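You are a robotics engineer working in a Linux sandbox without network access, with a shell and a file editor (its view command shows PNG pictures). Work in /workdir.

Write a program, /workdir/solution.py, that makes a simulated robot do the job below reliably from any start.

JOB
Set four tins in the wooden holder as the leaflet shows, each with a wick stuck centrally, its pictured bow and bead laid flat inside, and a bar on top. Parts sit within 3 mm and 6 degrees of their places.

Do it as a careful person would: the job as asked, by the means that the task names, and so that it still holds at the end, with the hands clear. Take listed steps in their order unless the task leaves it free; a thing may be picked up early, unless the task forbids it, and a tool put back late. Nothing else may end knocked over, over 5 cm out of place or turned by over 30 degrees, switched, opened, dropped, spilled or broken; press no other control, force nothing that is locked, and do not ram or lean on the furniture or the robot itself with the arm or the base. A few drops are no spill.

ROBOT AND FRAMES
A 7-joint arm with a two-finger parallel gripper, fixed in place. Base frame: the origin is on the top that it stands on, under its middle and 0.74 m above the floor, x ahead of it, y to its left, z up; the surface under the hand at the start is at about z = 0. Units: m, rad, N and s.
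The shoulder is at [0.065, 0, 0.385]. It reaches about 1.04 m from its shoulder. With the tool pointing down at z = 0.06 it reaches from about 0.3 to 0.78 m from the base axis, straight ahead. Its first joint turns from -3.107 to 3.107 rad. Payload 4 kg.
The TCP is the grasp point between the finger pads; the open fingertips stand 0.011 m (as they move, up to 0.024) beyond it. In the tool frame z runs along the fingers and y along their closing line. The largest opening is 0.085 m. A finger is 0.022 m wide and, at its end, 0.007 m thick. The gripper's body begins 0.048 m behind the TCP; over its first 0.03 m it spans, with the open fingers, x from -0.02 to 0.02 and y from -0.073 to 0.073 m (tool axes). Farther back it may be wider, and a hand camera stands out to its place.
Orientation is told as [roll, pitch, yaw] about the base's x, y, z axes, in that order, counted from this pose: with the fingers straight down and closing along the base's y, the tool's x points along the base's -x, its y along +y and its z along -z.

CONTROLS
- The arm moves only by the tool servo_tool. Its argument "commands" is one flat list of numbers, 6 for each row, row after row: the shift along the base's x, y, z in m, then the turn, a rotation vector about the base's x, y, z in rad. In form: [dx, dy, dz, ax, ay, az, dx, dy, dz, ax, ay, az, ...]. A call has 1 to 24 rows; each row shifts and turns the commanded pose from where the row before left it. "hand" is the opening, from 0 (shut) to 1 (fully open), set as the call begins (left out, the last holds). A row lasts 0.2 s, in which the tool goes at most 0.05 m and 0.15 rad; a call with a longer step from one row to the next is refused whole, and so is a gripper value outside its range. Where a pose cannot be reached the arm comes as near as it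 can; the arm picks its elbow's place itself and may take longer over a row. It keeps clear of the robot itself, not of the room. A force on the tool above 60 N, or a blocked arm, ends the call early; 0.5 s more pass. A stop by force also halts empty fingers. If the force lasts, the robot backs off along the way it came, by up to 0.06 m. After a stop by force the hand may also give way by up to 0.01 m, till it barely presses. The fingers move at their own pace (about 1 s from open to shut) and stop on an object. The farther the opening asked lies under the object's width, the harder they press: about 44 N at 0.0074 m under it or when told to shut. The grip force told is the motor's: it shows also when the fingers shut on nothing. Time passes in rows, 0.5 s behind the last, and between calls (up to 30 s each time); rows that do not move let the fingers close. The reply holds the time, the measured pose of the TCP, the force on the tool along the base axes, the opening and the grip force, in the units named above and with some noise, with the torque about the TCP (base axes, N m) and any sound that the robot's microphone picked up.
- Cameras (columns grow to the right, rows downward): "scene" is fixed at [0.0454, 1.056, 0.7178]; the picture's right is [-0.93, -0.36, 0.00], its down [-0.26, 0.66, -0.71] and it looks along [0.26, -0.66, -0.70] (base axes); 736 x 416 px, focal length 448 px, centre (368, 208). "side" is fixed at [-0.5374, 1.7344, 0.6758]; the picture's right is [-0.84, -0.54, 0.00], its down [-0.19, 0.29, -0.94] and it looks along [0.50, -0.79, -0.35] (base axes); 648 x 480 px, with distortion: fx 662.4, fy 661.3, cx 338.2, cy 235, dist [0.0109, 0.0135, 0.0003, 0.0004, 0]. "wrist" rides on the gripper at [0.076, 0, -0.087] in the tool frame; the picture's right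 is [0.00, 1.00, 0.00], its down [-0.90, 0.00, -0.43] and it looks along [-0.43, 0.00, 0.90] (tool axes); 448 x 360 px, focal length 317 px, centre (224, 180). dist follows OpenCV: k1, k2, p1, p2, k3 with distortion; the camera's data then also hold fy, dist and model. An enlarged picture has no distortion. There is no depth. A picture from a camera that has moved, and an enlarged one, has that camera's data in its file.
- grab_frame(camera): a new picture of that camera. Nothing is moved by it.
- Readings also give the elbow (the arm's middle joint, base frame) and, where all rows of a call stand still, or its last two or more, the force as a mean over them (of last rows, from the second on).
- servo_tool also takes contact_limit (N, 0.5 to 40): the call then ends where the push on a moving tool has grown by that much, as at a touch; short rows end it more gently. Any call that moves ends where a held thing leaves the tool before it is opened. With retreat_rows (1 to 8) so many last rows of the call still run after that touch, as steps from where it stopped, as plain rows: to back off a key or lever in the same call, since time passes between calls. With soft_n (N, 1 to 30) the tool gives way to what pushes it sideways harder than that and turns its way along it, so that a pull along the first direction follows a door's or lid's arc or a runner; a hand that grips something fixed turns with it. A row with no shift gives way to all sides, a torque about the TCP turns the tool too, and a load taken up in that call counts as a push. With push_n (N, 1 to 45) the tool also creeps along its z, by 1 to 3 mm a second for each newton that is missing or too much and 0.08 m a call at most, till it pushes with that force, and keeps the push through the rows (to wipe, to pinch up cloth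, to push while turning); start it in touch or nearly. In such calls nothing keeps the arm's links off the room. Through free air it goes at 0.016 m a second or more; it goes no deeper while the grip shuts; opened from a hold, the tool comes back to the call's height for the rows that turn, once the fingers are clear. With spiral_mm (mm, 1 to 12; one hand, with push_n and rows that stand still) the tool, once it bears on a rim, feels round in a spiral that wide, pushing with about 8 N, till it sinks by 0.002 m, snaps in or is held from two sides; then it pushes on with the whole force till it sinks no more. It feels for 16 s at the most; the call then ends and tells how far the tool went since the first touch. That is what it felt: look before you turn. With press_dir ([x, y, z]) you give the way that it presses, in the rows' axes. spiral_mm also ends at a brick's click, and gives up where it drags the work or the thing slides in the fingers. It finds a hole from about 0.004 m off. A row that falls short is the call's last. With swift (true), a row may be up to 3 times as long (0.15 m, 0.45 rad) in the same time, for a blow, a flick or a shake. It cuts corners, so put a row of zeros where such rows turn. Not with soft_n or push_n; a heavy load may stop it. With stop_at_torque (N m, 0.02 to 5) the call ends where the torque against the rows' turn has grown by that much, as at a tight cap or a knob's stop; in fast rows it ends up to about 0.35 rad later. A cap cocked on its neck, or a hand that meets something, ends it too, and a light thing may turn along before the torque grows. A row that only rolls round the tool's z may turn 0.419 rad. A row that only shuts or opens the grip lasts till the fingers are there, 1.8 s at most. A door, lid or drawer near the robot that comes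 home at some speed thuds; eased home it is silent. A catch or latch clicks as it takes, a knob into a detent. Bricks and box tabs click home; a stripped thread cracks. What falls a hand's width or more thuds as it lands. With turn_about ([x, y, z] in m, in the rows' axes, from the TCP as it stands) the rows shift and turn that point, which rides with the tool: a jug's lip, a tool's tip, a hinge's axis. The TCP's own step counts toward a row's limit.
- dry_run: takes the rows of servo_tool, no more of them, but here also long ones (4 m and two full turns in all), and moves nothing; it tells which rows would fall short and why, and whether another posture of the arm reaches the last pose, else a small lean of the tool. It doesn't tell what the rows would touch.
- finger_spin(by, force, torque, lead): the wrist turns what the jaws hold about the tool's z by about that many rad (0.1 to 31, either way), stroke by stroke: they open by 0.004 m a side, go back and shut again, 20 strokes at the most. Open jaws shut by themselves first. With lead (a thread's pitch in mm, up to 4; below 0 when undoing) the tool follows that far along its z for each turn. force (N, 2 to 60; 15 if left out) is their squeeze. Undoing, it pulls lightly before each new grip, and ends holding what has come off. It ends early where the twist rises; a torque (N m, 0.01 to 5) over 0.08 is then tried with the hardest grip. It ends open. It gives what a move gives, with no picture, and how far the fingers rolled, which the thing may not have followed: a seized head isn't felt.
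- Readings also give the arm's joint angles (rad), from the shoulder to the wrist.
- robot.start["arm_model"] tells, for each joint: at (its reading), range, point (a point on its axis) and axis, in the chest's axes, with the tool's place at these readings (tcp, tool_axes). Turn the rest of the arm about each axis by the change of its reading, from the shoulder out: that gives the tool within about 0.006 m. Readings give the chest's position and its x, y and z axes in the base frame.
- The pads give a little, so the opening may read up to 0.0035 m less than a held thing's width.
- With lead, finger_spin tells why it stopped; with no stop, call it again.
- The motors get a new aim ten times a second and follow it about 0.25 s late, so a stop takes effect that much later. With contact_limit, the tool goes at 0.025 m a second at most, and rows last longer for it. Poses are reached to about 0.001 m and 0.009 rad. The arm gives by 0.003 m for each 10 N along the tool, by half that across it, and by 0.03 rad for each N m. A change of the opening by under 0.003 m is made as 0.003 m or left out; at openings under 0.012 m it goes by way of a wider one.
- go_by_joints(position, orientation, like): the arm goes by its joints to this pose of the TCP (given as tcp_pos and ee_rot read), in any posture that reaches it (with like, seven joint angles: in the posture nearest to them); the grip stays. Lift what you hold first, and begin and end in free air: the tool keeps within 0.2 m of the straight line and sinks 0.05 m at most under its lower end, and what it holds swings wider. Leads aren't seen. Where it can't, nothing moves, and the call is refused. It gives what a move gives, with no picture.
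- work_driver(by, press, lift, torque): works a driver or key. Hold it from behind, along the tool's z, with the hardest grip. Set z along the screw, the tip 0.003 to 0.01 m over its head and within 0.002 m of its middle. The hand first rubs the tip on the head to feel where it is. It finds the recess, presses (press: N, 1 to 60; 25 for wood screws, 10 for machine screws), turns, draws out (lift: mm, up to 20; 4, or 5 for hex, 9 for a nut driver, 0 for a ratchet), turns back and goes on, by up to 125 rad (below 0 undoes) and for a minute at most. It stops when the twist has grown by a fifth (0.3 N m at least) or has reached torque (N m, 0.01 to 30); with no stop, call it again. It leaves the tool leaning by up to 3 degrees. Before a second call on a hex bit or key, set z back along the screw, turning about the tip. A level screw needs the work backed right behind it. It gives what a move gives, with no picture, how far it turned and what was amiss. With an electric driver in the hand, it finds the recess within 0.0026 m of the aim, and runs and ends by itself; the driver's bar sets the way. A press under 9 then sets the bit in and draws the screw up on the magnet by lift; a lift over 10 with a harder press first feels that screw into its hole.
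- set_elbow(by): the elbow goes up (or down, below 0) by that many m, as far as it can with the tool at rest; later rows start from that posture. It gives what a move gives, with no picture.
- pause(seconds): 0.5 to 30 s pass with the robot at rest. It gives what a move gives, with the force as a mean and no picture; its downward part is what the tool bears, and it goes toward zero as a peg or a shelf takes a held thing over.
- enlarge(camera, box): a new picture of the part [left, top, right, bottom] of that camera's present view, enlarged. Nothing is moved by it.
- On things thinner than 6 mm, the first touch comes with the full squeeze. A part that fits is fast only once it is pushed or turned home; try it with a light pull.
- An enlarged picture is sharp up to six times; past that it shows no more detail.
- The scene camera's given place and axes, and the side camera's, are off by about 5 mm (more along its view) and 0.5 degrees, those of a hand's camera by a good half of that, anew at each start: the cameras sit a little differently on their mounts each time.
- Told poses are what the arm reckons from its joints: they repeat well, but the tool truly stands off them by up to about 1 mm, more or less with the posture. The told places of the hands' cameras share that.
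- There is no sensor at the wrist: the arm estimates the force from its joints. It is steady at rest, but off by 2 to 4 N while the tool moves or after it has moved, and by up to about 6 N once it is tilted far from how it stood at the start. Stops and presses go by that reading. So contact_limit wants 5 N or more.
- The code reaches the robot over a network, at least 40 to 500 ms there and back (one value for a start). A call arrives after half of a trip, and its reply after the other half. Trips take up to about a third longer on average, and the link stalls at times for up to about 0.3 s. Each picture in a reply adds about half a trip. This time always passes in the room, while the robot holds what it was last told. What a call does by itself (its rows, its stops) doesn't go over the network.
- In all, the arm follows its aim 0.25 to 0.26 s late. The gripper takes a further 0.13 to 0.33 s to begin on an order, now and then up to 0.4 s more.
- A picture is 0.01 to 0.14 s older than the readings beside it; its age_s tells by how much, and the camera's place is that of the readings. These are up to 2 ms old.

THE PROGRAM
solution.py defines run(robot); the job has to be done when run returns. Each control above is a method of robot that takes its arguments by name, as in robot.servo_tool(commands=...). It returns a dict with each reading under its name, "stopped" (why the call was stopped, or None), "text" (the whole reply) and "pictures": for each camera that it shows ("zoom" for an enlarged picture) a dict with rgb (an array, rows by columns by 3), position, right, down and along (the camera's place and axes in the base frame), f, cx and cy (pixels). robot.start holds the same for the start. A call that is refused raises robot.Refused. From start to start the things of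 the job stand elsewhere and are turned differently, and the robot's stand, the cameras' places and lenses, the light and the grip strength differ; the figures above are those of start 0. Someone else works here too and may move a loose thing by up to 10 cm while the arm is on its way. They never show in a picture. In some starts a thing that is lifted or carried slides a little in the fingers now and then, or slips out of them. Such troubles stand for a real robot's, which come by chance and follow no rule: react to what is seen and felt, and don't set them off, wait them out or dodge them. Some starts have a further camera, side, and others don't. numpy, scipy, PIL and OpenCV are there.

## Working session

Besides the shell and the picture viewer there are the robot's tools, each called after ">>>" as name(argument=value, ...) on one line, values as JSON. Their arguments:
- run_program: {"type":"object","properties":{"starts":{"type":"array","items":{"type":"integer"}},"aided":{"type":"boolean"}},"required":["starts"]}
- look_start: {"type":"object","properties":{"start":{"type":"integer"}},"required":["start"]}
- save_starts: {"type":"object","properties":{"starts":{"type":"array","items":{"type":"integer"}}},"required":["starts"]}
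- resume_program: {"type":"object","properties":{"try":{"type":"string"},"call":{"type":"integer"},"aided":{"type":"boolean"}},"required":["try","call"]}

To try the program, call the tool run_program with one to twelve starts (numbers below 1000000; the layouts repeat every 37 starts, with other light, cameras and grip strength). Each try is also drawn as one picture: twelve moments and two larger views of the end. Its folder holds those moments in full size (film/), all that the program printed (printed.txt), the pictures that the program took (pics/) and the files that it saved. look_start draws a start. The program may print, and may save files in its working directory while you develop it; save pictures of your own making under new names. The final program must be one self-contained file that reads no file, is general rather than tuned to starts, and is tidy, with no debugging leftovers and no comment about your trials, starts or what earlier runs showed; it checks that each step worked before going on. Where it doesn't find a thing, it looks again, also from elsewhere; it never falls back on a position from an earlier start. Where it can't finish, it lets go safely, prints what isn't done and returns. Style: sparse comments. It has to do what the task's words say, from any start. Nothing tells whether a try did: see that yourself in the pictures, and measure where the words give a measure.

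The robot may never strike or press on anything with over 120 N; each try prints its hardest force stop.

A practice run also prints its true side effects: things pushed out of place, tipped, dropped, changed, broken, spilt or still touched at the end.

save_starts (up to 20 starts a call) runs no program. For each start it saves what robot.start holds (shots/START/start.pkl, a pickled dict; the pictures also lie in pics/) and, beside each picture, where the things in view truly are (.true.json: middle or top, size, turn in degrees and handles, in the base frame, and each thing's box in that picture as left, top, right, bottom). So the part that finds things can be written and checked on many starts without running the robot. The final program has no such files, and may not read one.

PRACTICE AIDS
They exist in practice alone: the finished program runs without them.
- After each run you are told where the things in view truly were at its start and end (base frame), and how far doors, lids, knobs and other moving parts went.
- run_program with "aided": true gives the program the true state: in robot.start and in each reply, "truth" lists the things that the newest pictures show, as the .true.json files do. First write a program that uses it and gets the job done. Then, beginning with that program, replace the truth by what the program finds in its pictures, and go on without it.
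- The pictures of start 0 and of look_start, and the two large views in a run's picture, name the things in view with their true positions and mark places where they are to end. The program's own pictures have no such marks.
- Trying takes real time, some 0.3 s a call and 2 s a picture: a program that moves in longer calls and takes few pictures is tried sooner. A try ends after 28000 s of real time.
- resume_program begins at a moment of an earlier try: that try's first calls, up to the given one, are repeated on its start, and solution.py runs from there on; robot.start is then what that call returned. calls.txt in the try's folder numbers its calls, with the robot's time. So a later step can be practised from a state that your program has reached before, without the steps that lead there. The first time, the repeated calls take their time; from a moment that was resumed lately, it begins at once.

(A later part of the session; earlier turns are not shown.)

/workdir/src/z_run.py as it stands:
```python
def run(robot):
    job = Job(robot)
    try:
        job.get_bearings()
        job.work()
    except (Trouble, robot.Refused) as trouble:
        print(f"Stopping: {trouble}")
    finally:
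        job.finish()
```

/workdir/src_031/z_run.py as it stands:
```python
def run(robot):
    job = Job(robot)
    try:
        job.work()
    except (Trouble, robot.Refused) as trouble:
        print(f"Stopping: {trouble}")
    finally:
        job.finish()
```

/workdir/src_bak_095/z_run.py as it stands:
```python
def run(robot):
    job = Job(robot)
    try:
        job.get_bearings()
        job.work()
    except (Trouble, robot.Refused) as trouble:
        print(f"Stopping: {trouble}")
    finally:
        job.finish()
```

```bash
cd /workdir; wc -l src/*.py; cat src/b_hand.py
```

```text
   113 src/a_head.py
   233 src/b_hand.py
   181 src/c_view.py
   659 src/d_find.py
   221 src/e_world.py
   192 src/f_grips.py
  1240 src/g_job.py
     9 src/z_run.py
  2848 total
# ---------------------------------------------------------------- the hand and the arm

CAMERA_AT, CAMERA_TILT = np.array([0.076, 0.0, -0.0857]), 0.445
CAMERA_AXES = np.array([[0, 1, 0], [-np.cos(CAMERA_TILT), 0, -np.sin(CAMERA_TILT)],
                        [-np.sin(CAMERA_TILT), 0, np.cos(CAMERA_TILT)]])
SHOULDER, WRIST_TO_TCP, WRIST_R = np.array([0.06, 0.0, 0.385]), 0.3095, 0.065
FULL_GAP, PAD_HALF = 0.085, 0.011


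@dataclass
class Pose:
    """The TCP and the tool's axes (columns: camera side, closing line, fingers)."""
    p: np.ndarray
    axes: np.ndarray

    def out(self, local):
        return self.p + np.asarray(local) @ self.axes.T

    def into(self, points):
        return (np.asarray(points) - self.p) @ self.axes

    def moved(self, shift):
        return Pose(self.p + shift, self.axes)

    def above(self, z):
        return self.moved(max(0.0, z - self.p[2]) * UP)

    def backed(self, distance):
        return self.moved(-distance * self.axes[:, 2])

    @property
    def wrist(self):
        return self.p - WRIST_TO_TCP * self.axes[:, 2] - SHOULDER

    @property
    def tilt(self):
        axis = np.cross(UP, -self.axes[:, 2])
        return axis / max(np.linalg.norm(axis), 1e-9) * np.arccos(np.clip(-self.axes[2, 2], -1, 1))

    @property
    def twist(self):
        """How far the camera is turned from pointing away from the robot."""
        return wrap(heading(turn(-self.tilt) @ self.axes[:, 0]) - heading(self.wrist))


def tool_axes(side, lean=0.0, toward=0.0):
    """The camera to the heading `side`, the top of the hand leaning to the heading `toward`."""
    upright = np.column_stack([unit(side), unit(side - np.pi / 2), -UP])
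    return turn(lean * np.cross(UP, unit(toward))) @ upright


def tip_reach(gap):
    """How far the fingertips stand beyond the TCP."""
    return np.sqrt(0.0575 ** 2 - (gap / 2 - 0.0055) ** 2) - 0.033


def finger_boxes(gap):
    tip, y = tip_reach(gap), gap / 2
    one = [((-PAD_HALF, y, tip - 0.04), (PAD_HALF, y + 0.0075, tip)),
           ((-0.008, y, tip - 0.03), (0.008, y + 0.0135, tip - 0.008)),
           ((-0.0195, 0.9 * y, tip - 0.06), (0.0195, y + 0.03, tip - 0.032))]
    other = [((low[0], -high[1], low[2]), (high[0], -low[1], high[2])) for low, high in one]
    return one + other


def body_boxes(gap):
    half = 0.058 + 0.18 * gap
    return [((-0.022, -half, -0.085), (0.022, half, -0.045)),
            ((-0.046, -0.046, -0.35), (0.046, 0.046, -0.07)),
            ((0.03, -0.025, -0.125), (0.105, 0.025, -0.068)),
            ((0.03, -0.047, -0.21), (0.085, 0.047, -0.15)),
            ((-0.065, -0.025, -0.135), (-0.03, 0.025, -0.078))]


def lowest(pose, boxes):
    return min(pose.out(corners(low, high))[:, 2].min() for low, high in boxes)


def camera_pose(target, distance, side, slant):
    """The pose from which the camera looks at a target; with slant 0 it looks straight down."""
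    axes = tool_axes(side, CAMERA_TILT + slant, side + np.pi)
    return Pose(target - axes @ (distance * CAMERA_AXES[2] + CAMERA_AT), axes)


def arm_slopes(pose):
    """How far the upper arm and the forearm lean from upright, with the elbow up."""
    upper, fore, span = 0.4207, 0.3144, np.linalg.norm(pose.wrist)
    at_shoulder, at_wrist = (np.arccos(np.clip((a ** 2 + span ** 2 - b ** 2) / (2 * a * span), -1, 1))
                             for a, b in ((upper, fore), (fore, upper)))
    return np.arccos(pose.wrist[2] / span) + np.array([-at_shoulder, at_wrist])


def wrist_bend(pose):
    """The fingers' direction along the forearm, below it and beside it."""
    slope, out = arm_slopes(pose)[1], unit(heading(pose.wrist))
    forearm, beside = np.sin(slope) * out + np.cos(slope) * UP, np.cross(UP, out)
    return np.array([forearm, np.cross(beside, forearm), beside]) @ pose.axes[:, 2]


def within_reach(pose):
    wrist = pose.wrist
    return (np.linalg.norm(wrist) < 0.725 and np.hypot(*wrist[:2]) > 0.252 and abs(pose.twist) < 2.75
            and wrist_bend(pose)[0] > np.cos(1.95))


def sweep(start, twist, goal, steps=1):
    """Poses from start to goal that go round the robot and spare the last joint its stop, so many to a row."""
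    a, b = start.wrist, goal.wrist
    swing = wrap(heading(b) - heading(a))
    size = max(np.linalg.norm(goal.p - start.p) / 0.035, np.linalg.norm(b - a) / 0.04, abs(swing) / 0.1,
               np.hypot(goal.twist - twist + swing, np.linalg.norm(goal.tilt - start.tilt)) / 0.12)
    poses = []
    for s in np.linspace(0, 1, steps * (int(size) + 1) + 1)[1:]:
        bearing = heading(a) + s * swing
        axes = turn(start.tilt + s * (goal.tilt - start.tilt)) @ tool_axes(bearing + twist + s * (goal.twist - twist))
        out = (1 - s) * np.hypot(*a[:2]) + s * np.hypot(*b[:2])
        p = SHOULDER + out * unit(bearing) + WRIST_TO_TCP * axes[:, 2]
        poses.append(Pose(at_height(p, start.p[2] + s * (goal.p[2] - start.p[2])), axes))
    return poses


def line(start, goal, step=0.03):
    spin = Rotation.from_matrix(goal.axes @ start.axes.T).as_rotvec()
    n = int(max(np.linalg.norm(goal.p - start.p) / step, np.linalg.norm(spin) / 0.12)) + 1
    return [Pose(start.p + (goal.p - start.p) * k / n, turn(spin * k / n) @ start.axes) for k in range(1, n + 1)]


def rows_of(start, poses):
    rows = []
    for a, b in zip([start] + poses, poses):
        for c in line(a, b, 0.048):
            rows.append([*(c.p - a.p), *Rotation.from_matrix(c.axes @ a.axes.T).as_rotvec()])
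            a = c
    return rows


class Arm:
    def __init__(self, robot):
        self.robot, self.level = robot, 0.0
        self.note(robot.start)

    def note(self, reply):
        self.reply, self.gap = reply, reply["finger_gap"]
        axes = Rotation.from_euler("xyz", reply["ee_rot"]).as_matrix() @ np.diag([-1.0, 1.0, -1.0])
        self.pose = Pose(np.array(reply["tcp_pos"]) - self.level * UP, axes)
        self.force = np.array(reply["wrist_force"], float)
        return reply["stopped"]

    @property
    def twist(self):
        q = self.reply["joint angles"]
        wound = q[6] + q[4] * np.cos(q[5])
        return wound + wrap(self.pose.twist - wound)

    def send(self, rows, **options):
        """Runs the rows, as far as the arm can follow them; tells why they were stopped, or None."""
        for batch in (np.array(rows[k:k + 24], float) for k in range(0, len(rows), 24)):
            goal = self.pose.p + batch[:, :3].sum(0)
            stopped = self.note(self.robot.servo_tool(commands=batch.ravel().tolist(), **options))
            if stopped or np.linalg.norm(goal - self.pose.p) > 0.02:
                return stopped
        return None

    def at(self, goal, distance, angle):
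        return np.linalg.norm(self.pose.p - goal.p) < distance and np.linalg.norm(self.pose.axes - goal.axes) < 1.41 * angle

    def follow(self, poses, **options):
        return self.send(rows_of(self.pose, poses) + [[0.0] * 6], **options)

    def shift(self, by, step=0.02, **options):
        n = int(np.linalg.norm(by) / step) + 1
        return self.send([[*(np.asarray(by) / n), 0.0, 0.0, 0.0]] * n, **options)

    def rest(self, rows=2):
        return self.send([[0.0] * 6] * rows)

    def open_to(self, gap):
        return self.send([[0.0] * 6], hand=float(np.clip(gap / FULL_GAP, 0, 1)))

    def settle(self, goal):
        """Works off what is left between the TCP and its goal."""
        for _ in range(3):
            miss = goal.p - self.pose.p
            if np.linalg.norm(miss) < 0.0007:
                break
            stopped = self.shift(0.5 * miss)
            if stopped:
                return stopped
        return None

    def glide(self, goal, way):
        """Creeps up to a goal along a level way: the joints stick and jump, least so when they go on slowly."""
        by = (goal.p - self.pose.p) @ way
        for _ in range(8):
            stopped = by > 0 and self.shift(by * way, 0.00012)
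            if stopped or (goal.p - self.pose.p) @ way < 0.00033:
                return stopped
            by = 0.0002
        return None

    def wound(self, roll=1.3):
        """Whether the upper arm or the forearm has rolled over, so that joints come near their stops."""
        q = self.reply["joint angles"]
        return q[1] < 0 or abs(q[2]) > roll or abs(q[4]) > 1.9

    def unwind(self):
        """Rolls the arm back into its plain posture; the tool swings out a little and returns to its pose."""
        (upper, fore), (along, below, _) = arm_slopes(self.pose), wrist_bend(self.pose)
        like = [heading(self.pose.wrist), upper, 0.0, fore - upper, 0.0, np.arctan2(below, along), wrap(self.twist)]
        try:
            return self.note(self.robot.go_by_joints(position=list(self.reply["tcp_pos"]), orientation=list(self.reply["ee_rot"]),
                                                     like=[float(x) for x in like]))
        except self.robot.Refused:
            return None

    def raise_elbow(self):
        aside = (np.array(self.reply["elbow"]) - SHOULDER) @ unit(heading(self.pose.wrist) + np.pi / 2)
        if abs(aside) > 0.1:
            try:
                self.note(self.robot.set_elbow(by=0.1))
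            except self.robot.Refused:
                pass

    def can_follow(self, poses):
        keep = sorted(set(np.linspace(0, len(poses) - 1, 12).round().astype(int)))
        poses = [self.pose] + [poses[k] for k in keep]
        rows = [[*(b.p - a.p), *Rotation.from_matrix(b.axes @ a.axes.T).as_rotvec()] for a, b in zip(poses, poses[1:])]
        try:
            return "fall short" not in self.robot.dry_run(commands=[float(x) for row in rows for x in row])["text"]
        except self.robot.Refused:
            return False
```

```bash
cd /workdir; cat exp/swing2.py; cat build.sh; cat exp/dev.py
```

```text
def experiment(job, log):
    job.get_bearings()
    arm=job.arm; w=job.world
    job.take(w.of('tin',placed=False),None); tin=job.held
    # the roomiest handy place
    spots=job.free_spots(tin)[:60]; tree=cKDTree(w.others(tin)[:,:2])
    spot=max(spots,key=lambda s:tree.query(s[:2])[0])
    _,pose,_=job.best_pose(tin,job.grip,[(at_height(spot,0.0007),a) for a in all_round(12)],[tin])
    job.travel(pose.moved(0.03*UP)); job.approach(pose,-UP,0.0); tin.foot=at_height(spot,0); job.let_go()
    for _ in range(3):
        job.take(w.of('bar',placed=False),None)
        if job.grip.direct: break
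        job.park()
    bar=job.held; z=job.grip.pose.p[2]+0.0005
    cl=w.obstacles([bar,tin]); opts=[]
    for side in all_round():
        for s in (1,-1):
            axes=tool_axes(side); y=s*axes[:,1]; p=Pose(at_height(tin.foot-0.056*y,z),axes)
            if within_reach(p): opts.append((min(min(cl(p.moved(d*y),0.02,job.load()) for d in (0,0.03,0.06)),tree.query((tin.foot+0.04*y)[:2])[0]-0.029)-0.01*strain(p),p,y))
    _,p,y=max(opts,key=lambda o:o[0])
    job.travel(p.moved(0.04*UP)); job.approach(p,-UP,0.0); job.held=None
    def see():
        s=fit_rim([job.close_up(tin.middle,0.04)],tin); tin.foot=s.foot; return s.foot@y
    see(); see(); t0_=see()
    for _ in range(8):
        arm.shift(0.002*y,0.001)
        if see()-t0_>0.001: break
    off=tin.foot@y-arm.pose.p@y
    res={}
    for n in range(54):
        mode=n%6
        arm.open_to(0.0123 if mode==2 else 0.0105); arm.rest(1); g=arm.gap
        if g<0.0125: print('lost'); break
        arm.shift((tin.foot@y-off+0.0007-arm.pose.p@y)*y+(z-arm.pose.p[2])*UP,0.001); p=arm.pose.p@y
        arm.shift(-0.0031*y,0.001)
        was=see(); s=was-off-arm.pose.p@y; t=arm.reply['clock']; arm.rest(1); base=arm.reply['clock']-t; t=arm.reply['clock']
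        if mode in(0,2): arm.open_to(g+0.004)
        elif mode==1: arm.send([[0,0,0.0004,0,0,0]],hand=(g+0.004)/FULL_GAP)
        elif mode==3: arm.open_to(g+0.003)
        elif mode==4: arm.open_to(g+0.0002); arm.open_to(g+0.0035)
        elif mode==5: arm.send([[0,0,0.0006,0,0,0],[0,0,-0.0006,0,0,0]]*3,hand=(g+0.004)/FULL_GAP)
        t=arm.reply['clock']-t-base; a=arm.gap; arm.rest(3)
        d=see()-was
        res.setdefault(mode,[]).append(f"{(a-g)*1e3:.1f}>{(arm.gap-g)*1e3:.1f}/{t:.1f}s c{(s-(arm.gap-g)/2)*1e3:.1f}:{d*1000:.1f}"+'*'*int(d>0.0003))
    for m in res: log('R',m,' | '.join(res[m]))
    arm.open_to(0.02); arm.shift(0.05*UP)
#!/bin/bash
cat src/[a-y]_*.py ${1:-src/z_run.py} > solution.py
import time, pickle
np.set_printoptions(suppress=True, linewidth=200, precision=2)
class PK(pickle.Pickler):
    def persistent_id(self,o):
        if isinstance(o,type) and globals().get(o.__name__) is o: return o.__name__
class UP_(pickle.Unpickler):
    def persistent_load(self,name): return globals()[name]
import builtins
class Proxy:
    def __init__(s,r): s.r,s.n,s.truth=r,0,None
    def __getattr__(s,k):
        f=getattr(s.r,k)
        if k in('start','Refused'): return f
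        def g(**kw):
            s.n+=1; rep=f(**kw)
            if k not in('enlarge','grab_frame','dry_run'):
                c=np.reshape(kw.get('commands',[0]*6),(-1,6))
                builtins.print(s.n,f"{rep['clock']:.0f}s",k[:5],len(c),np.round(c.sum(0)*1000,1),'->',np.round(np.array(rep['tcp_pos'])*1000,1),np.round(np.array(rep['ee_rot'])*1000),'q',np.round(rep['joint angles'],2),'F',np.round(rep['wrist_force']),rep['finger_gap'],(rep['stopped'] or '')[:60],file=TRACE,flush=True)
            if rep.get('truth') and k in('enlarge','grab_frame'): s.truth=rep['truth']
            return rep
        return g
def run(robot):
    global TRACE; TRACE=open('trace.txt','w')
    robot=Proxy(robot)
    if 'STATES' in globals():
        globals()['STATE']=STATES[min(STATES,key=lambda t:abs(t-robot.r.start['clock']))]
        robot.start=dict(robot.r.start,pictures={'wrist':dict(rgb=np.zeros((360,448,3)),f=316.9,cx=224.,cy=180.)})
    job = Job(robot); t0=time.time(); LOG=open('log.txt','w'); VIEWS=[]
    def log(*a): print(f'{job.arm.reply["clock"]:.0f}s', *a, file=LOG, flush=True)
    def loc(p):
        h=job.world.holder
        return f'{p.kind} {np.append(h.into(p.foot),p.foot[2])*1000} yaw {np.degrees(wrap(p.yaw-h.yaw)):.1f}'+(f' ax {p.axis}' if p.kind=='wick' else '')+f' sc {p.score:.2f}'
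    def hook(obj,name,after):
        f=getattr(obj,name)
        def g(*a,**k):
            r=f(*a,**k); after(r,*a,**k); return r
        setattr(obj,name,g)
    hook(job,'take_stock',lambda r,v:(log('STOCK',round(time.time()-t0),*['\n    '+loc(p) for p in job.world.parts if not p.placed]),pickle.dump(([(x.rgb.clip(0,255).astype(np.uint8),x.told,x.f,x.centre,x.gap) for x in v],job.mount,job.holder.origin,job.holder.yaw),open(f'survey{job.surveys}.pkl','wb'))))
    hook(job,'apply',lambda r,m,h,v:log('mount',m*1000,h.origin*1000,np.degrees(h.yaw)))
    hook(job,'plan',lambda r,ps,k:log('PLAN',k,loc(r[0]),'cost',round(r[1].cost,2),'direct',r[1].direct,'rights',r[1].rights,'lean',np.degrees(r[1].pose.tilt).round(),'twist',round(r[1].pose.twist,2),'w',r[1].wide))
    n=[0]
    def true(p):
        T=robot.truth; T=T.get('things',[]) if isinstance(T,dict) else T or []
        T=[t for t in T if p.kind==t['name'].split()[-1]]
        if not T: return ''
        t=min(T,key=lambda t:apart(t['centre'],p.middle)); h=job.world.holder
        if apart(t['centre'],p.middle)>0.03: return ''
        return f"TRUE {np.append(h.into(np.array(t['centre'])),t['centre'][2])*1000} yaw {np.degrees(wrap(np.radians(t['yaw']+90)-h.yaw)):.0f} tilt {t['tilt']}"
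    def seen(r,p,**k): log('  look #%d'%n[0],loc(r),'d',np.round(job.world.holder.into(r.foot)-job.world.holder.into(p.foot),5)*1000,round(np.degrees(wrap(r.yaw-p.yaw)),1),true(r))
    step=job.step; job.true=true
    def dumped(kind,k):
        if time.time()-t0>globals().get('LIMIT',9e9): raise Trouble('dev time limit')
        PK(open(f'state_{kind}{k}_{robot.n}.pkl','wb')).dump({a:getattr(job,a) for a in('mount','world','done','holder','ghosts','surveys','play','unchecked','jolted','fetched','label_errors','bow_back')}); step(kind,k)
    job.step=dumped
    hook(job,'look_at',seen)
    def keep(r,*a): VIEWS.append((r.rgb.astype(np.uint8),r.told,r.f,r.centre,r.gap)); n[0]=len(VIEWS)-1
    hook(job,'close_up',keep)
    hook(job,'feel',lambda r,by:log('  feel',by*1000,r,'z',round(job.arm.pose.p[2]*1000,1),'F',job.arm.force))
    hook(job,'take',lambda r,*a:log('  took gap',job.arm.gap,job.arm.reply['grip_force'],'q',np.round(job.arm.reply['joint angles'],1)))
    hook(job,"lifts_tin",lambda r,k,*a:log("  lifts",r,*a))
    def before(name):
        f=getattr(job,name)
        def g(*a,**k):
            log('  W',name,*[loc(x) if isinstance(x,Part) else x for x in a],round(job.bow_back*1000,2) if name=='push' else ''); return f(*a,**k)
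        g.__name__=name; setattr(job,name,g)
    for name in('push','drag','press_again','tip_out','rake','dislodge','centre'): before(name)
    def near(r):
        PK(open(f'near{job.surveys}.pkl','wb')).dump(([(x.rgb.clip(0,255).astype(np.uint8),x.told,x.f,x.centre,x.gap) for x in r],job.mount,job.world,robot.truth))
    hook(job,'holder_views',near)
    drops=dict(min(DROPS.items(),key=lambda d:np.linalg.norm(np.subtract(d[0],robot.r.start['tcp_pos'])))[1]) if 'DROPS' in globals() else {}
    carry=job.carry_over
    def dropping(k,rise):
        place=carry(k,rise); d=drops.pop((job.held.kind,k),None)
        if d:
            p=job.in_hand(); arm=job.arm
            job.travel(carried(arm.pose,p,Frame(p.foot,job.holder.yaw).out(np.array(d[:2])/1000,p.foot[2]+(d[3]/1000 if d[3:] else 0)),p.yaw+np.radians(d[2])))
            arm.open_to(arm.gap+0.012); arm.rest(2); raise Trouble('INJECTED drop')
        return place
    job.carry_over=dropping
    def insp(r,k):
        f=Frame(job.world.pocket(k),job.holder.yaw)
        log('INSPECT #%d'%n[0],k,'LITTER'*int(r),*[f"| {p.kind} {f.into(p.foot)*1000} {np.degrees(job.twist_off(p)):.1f} m{job.misfit(p,k):.2f} s{p.score:.2f}"+(' t'+true(p).split()[-1] if true(p) else '') for p in job.contents(k)])
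    hook(job,'inspect',insp)
    hook(job.arm,'unwind',lambda r:log('  UNFLIP',job.arm.reply['joint angles']))
    hook(job,'roll',lambda r,b,by:log('  W roll',r,by*1000,true(b)[-9:]))
    hook(job,'stand_up',lambda r,b:log('  W stood',b.flat,true(b)[-9:]))
    hook(job,'withdraw',lambda r,k,*a:log('  W withdraw',k,a))
    hook(job,'examine',lambda r,p:log('  W examined',loc(p),'flat',p.flat,p.axis,true(p)))
    hook(job,'park',lambda r:log('  parked'))
    hook(job.arm,'note',lambda r,rep:r and log('  STOP',r[:150],'gap',rep['finger_gap']))
    hook(job.arm,'can_follow',lambda r,p:r or log('  dry run says no'))
    globals()['print']=lambda *a,**k:(builtins.print(*a,**k), k.get('file') or builtins.print('!!',*a,file=LOG,flush=True))
    try:
        if 'STATE' in globals():
            import io,zlib,base64
            job.__dict__.update(UP_(io.BytesIO(zlib.decompress(base64.b64decode(STATE)))).load())
            job.world.wall=getattr(job.world,"wall",0.408); job.arm.level=job.mount[6]; job.arm.note(job.arm.reply); job.arm.rest(1)
            experiment(job,log)
        else: job.get_bearings(); job.work()
    except (Trouble, robot.Refused) as trouble:
        print(f"Stopping: {trouble}")
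    finally:
        job.finish()
        job.holder and pickle.dump((VIEWS,job.mount,job.holder.origin,job.holder.yaw),open('views.pkl','wb'))
        print('real',round(time.time()-t0))
```

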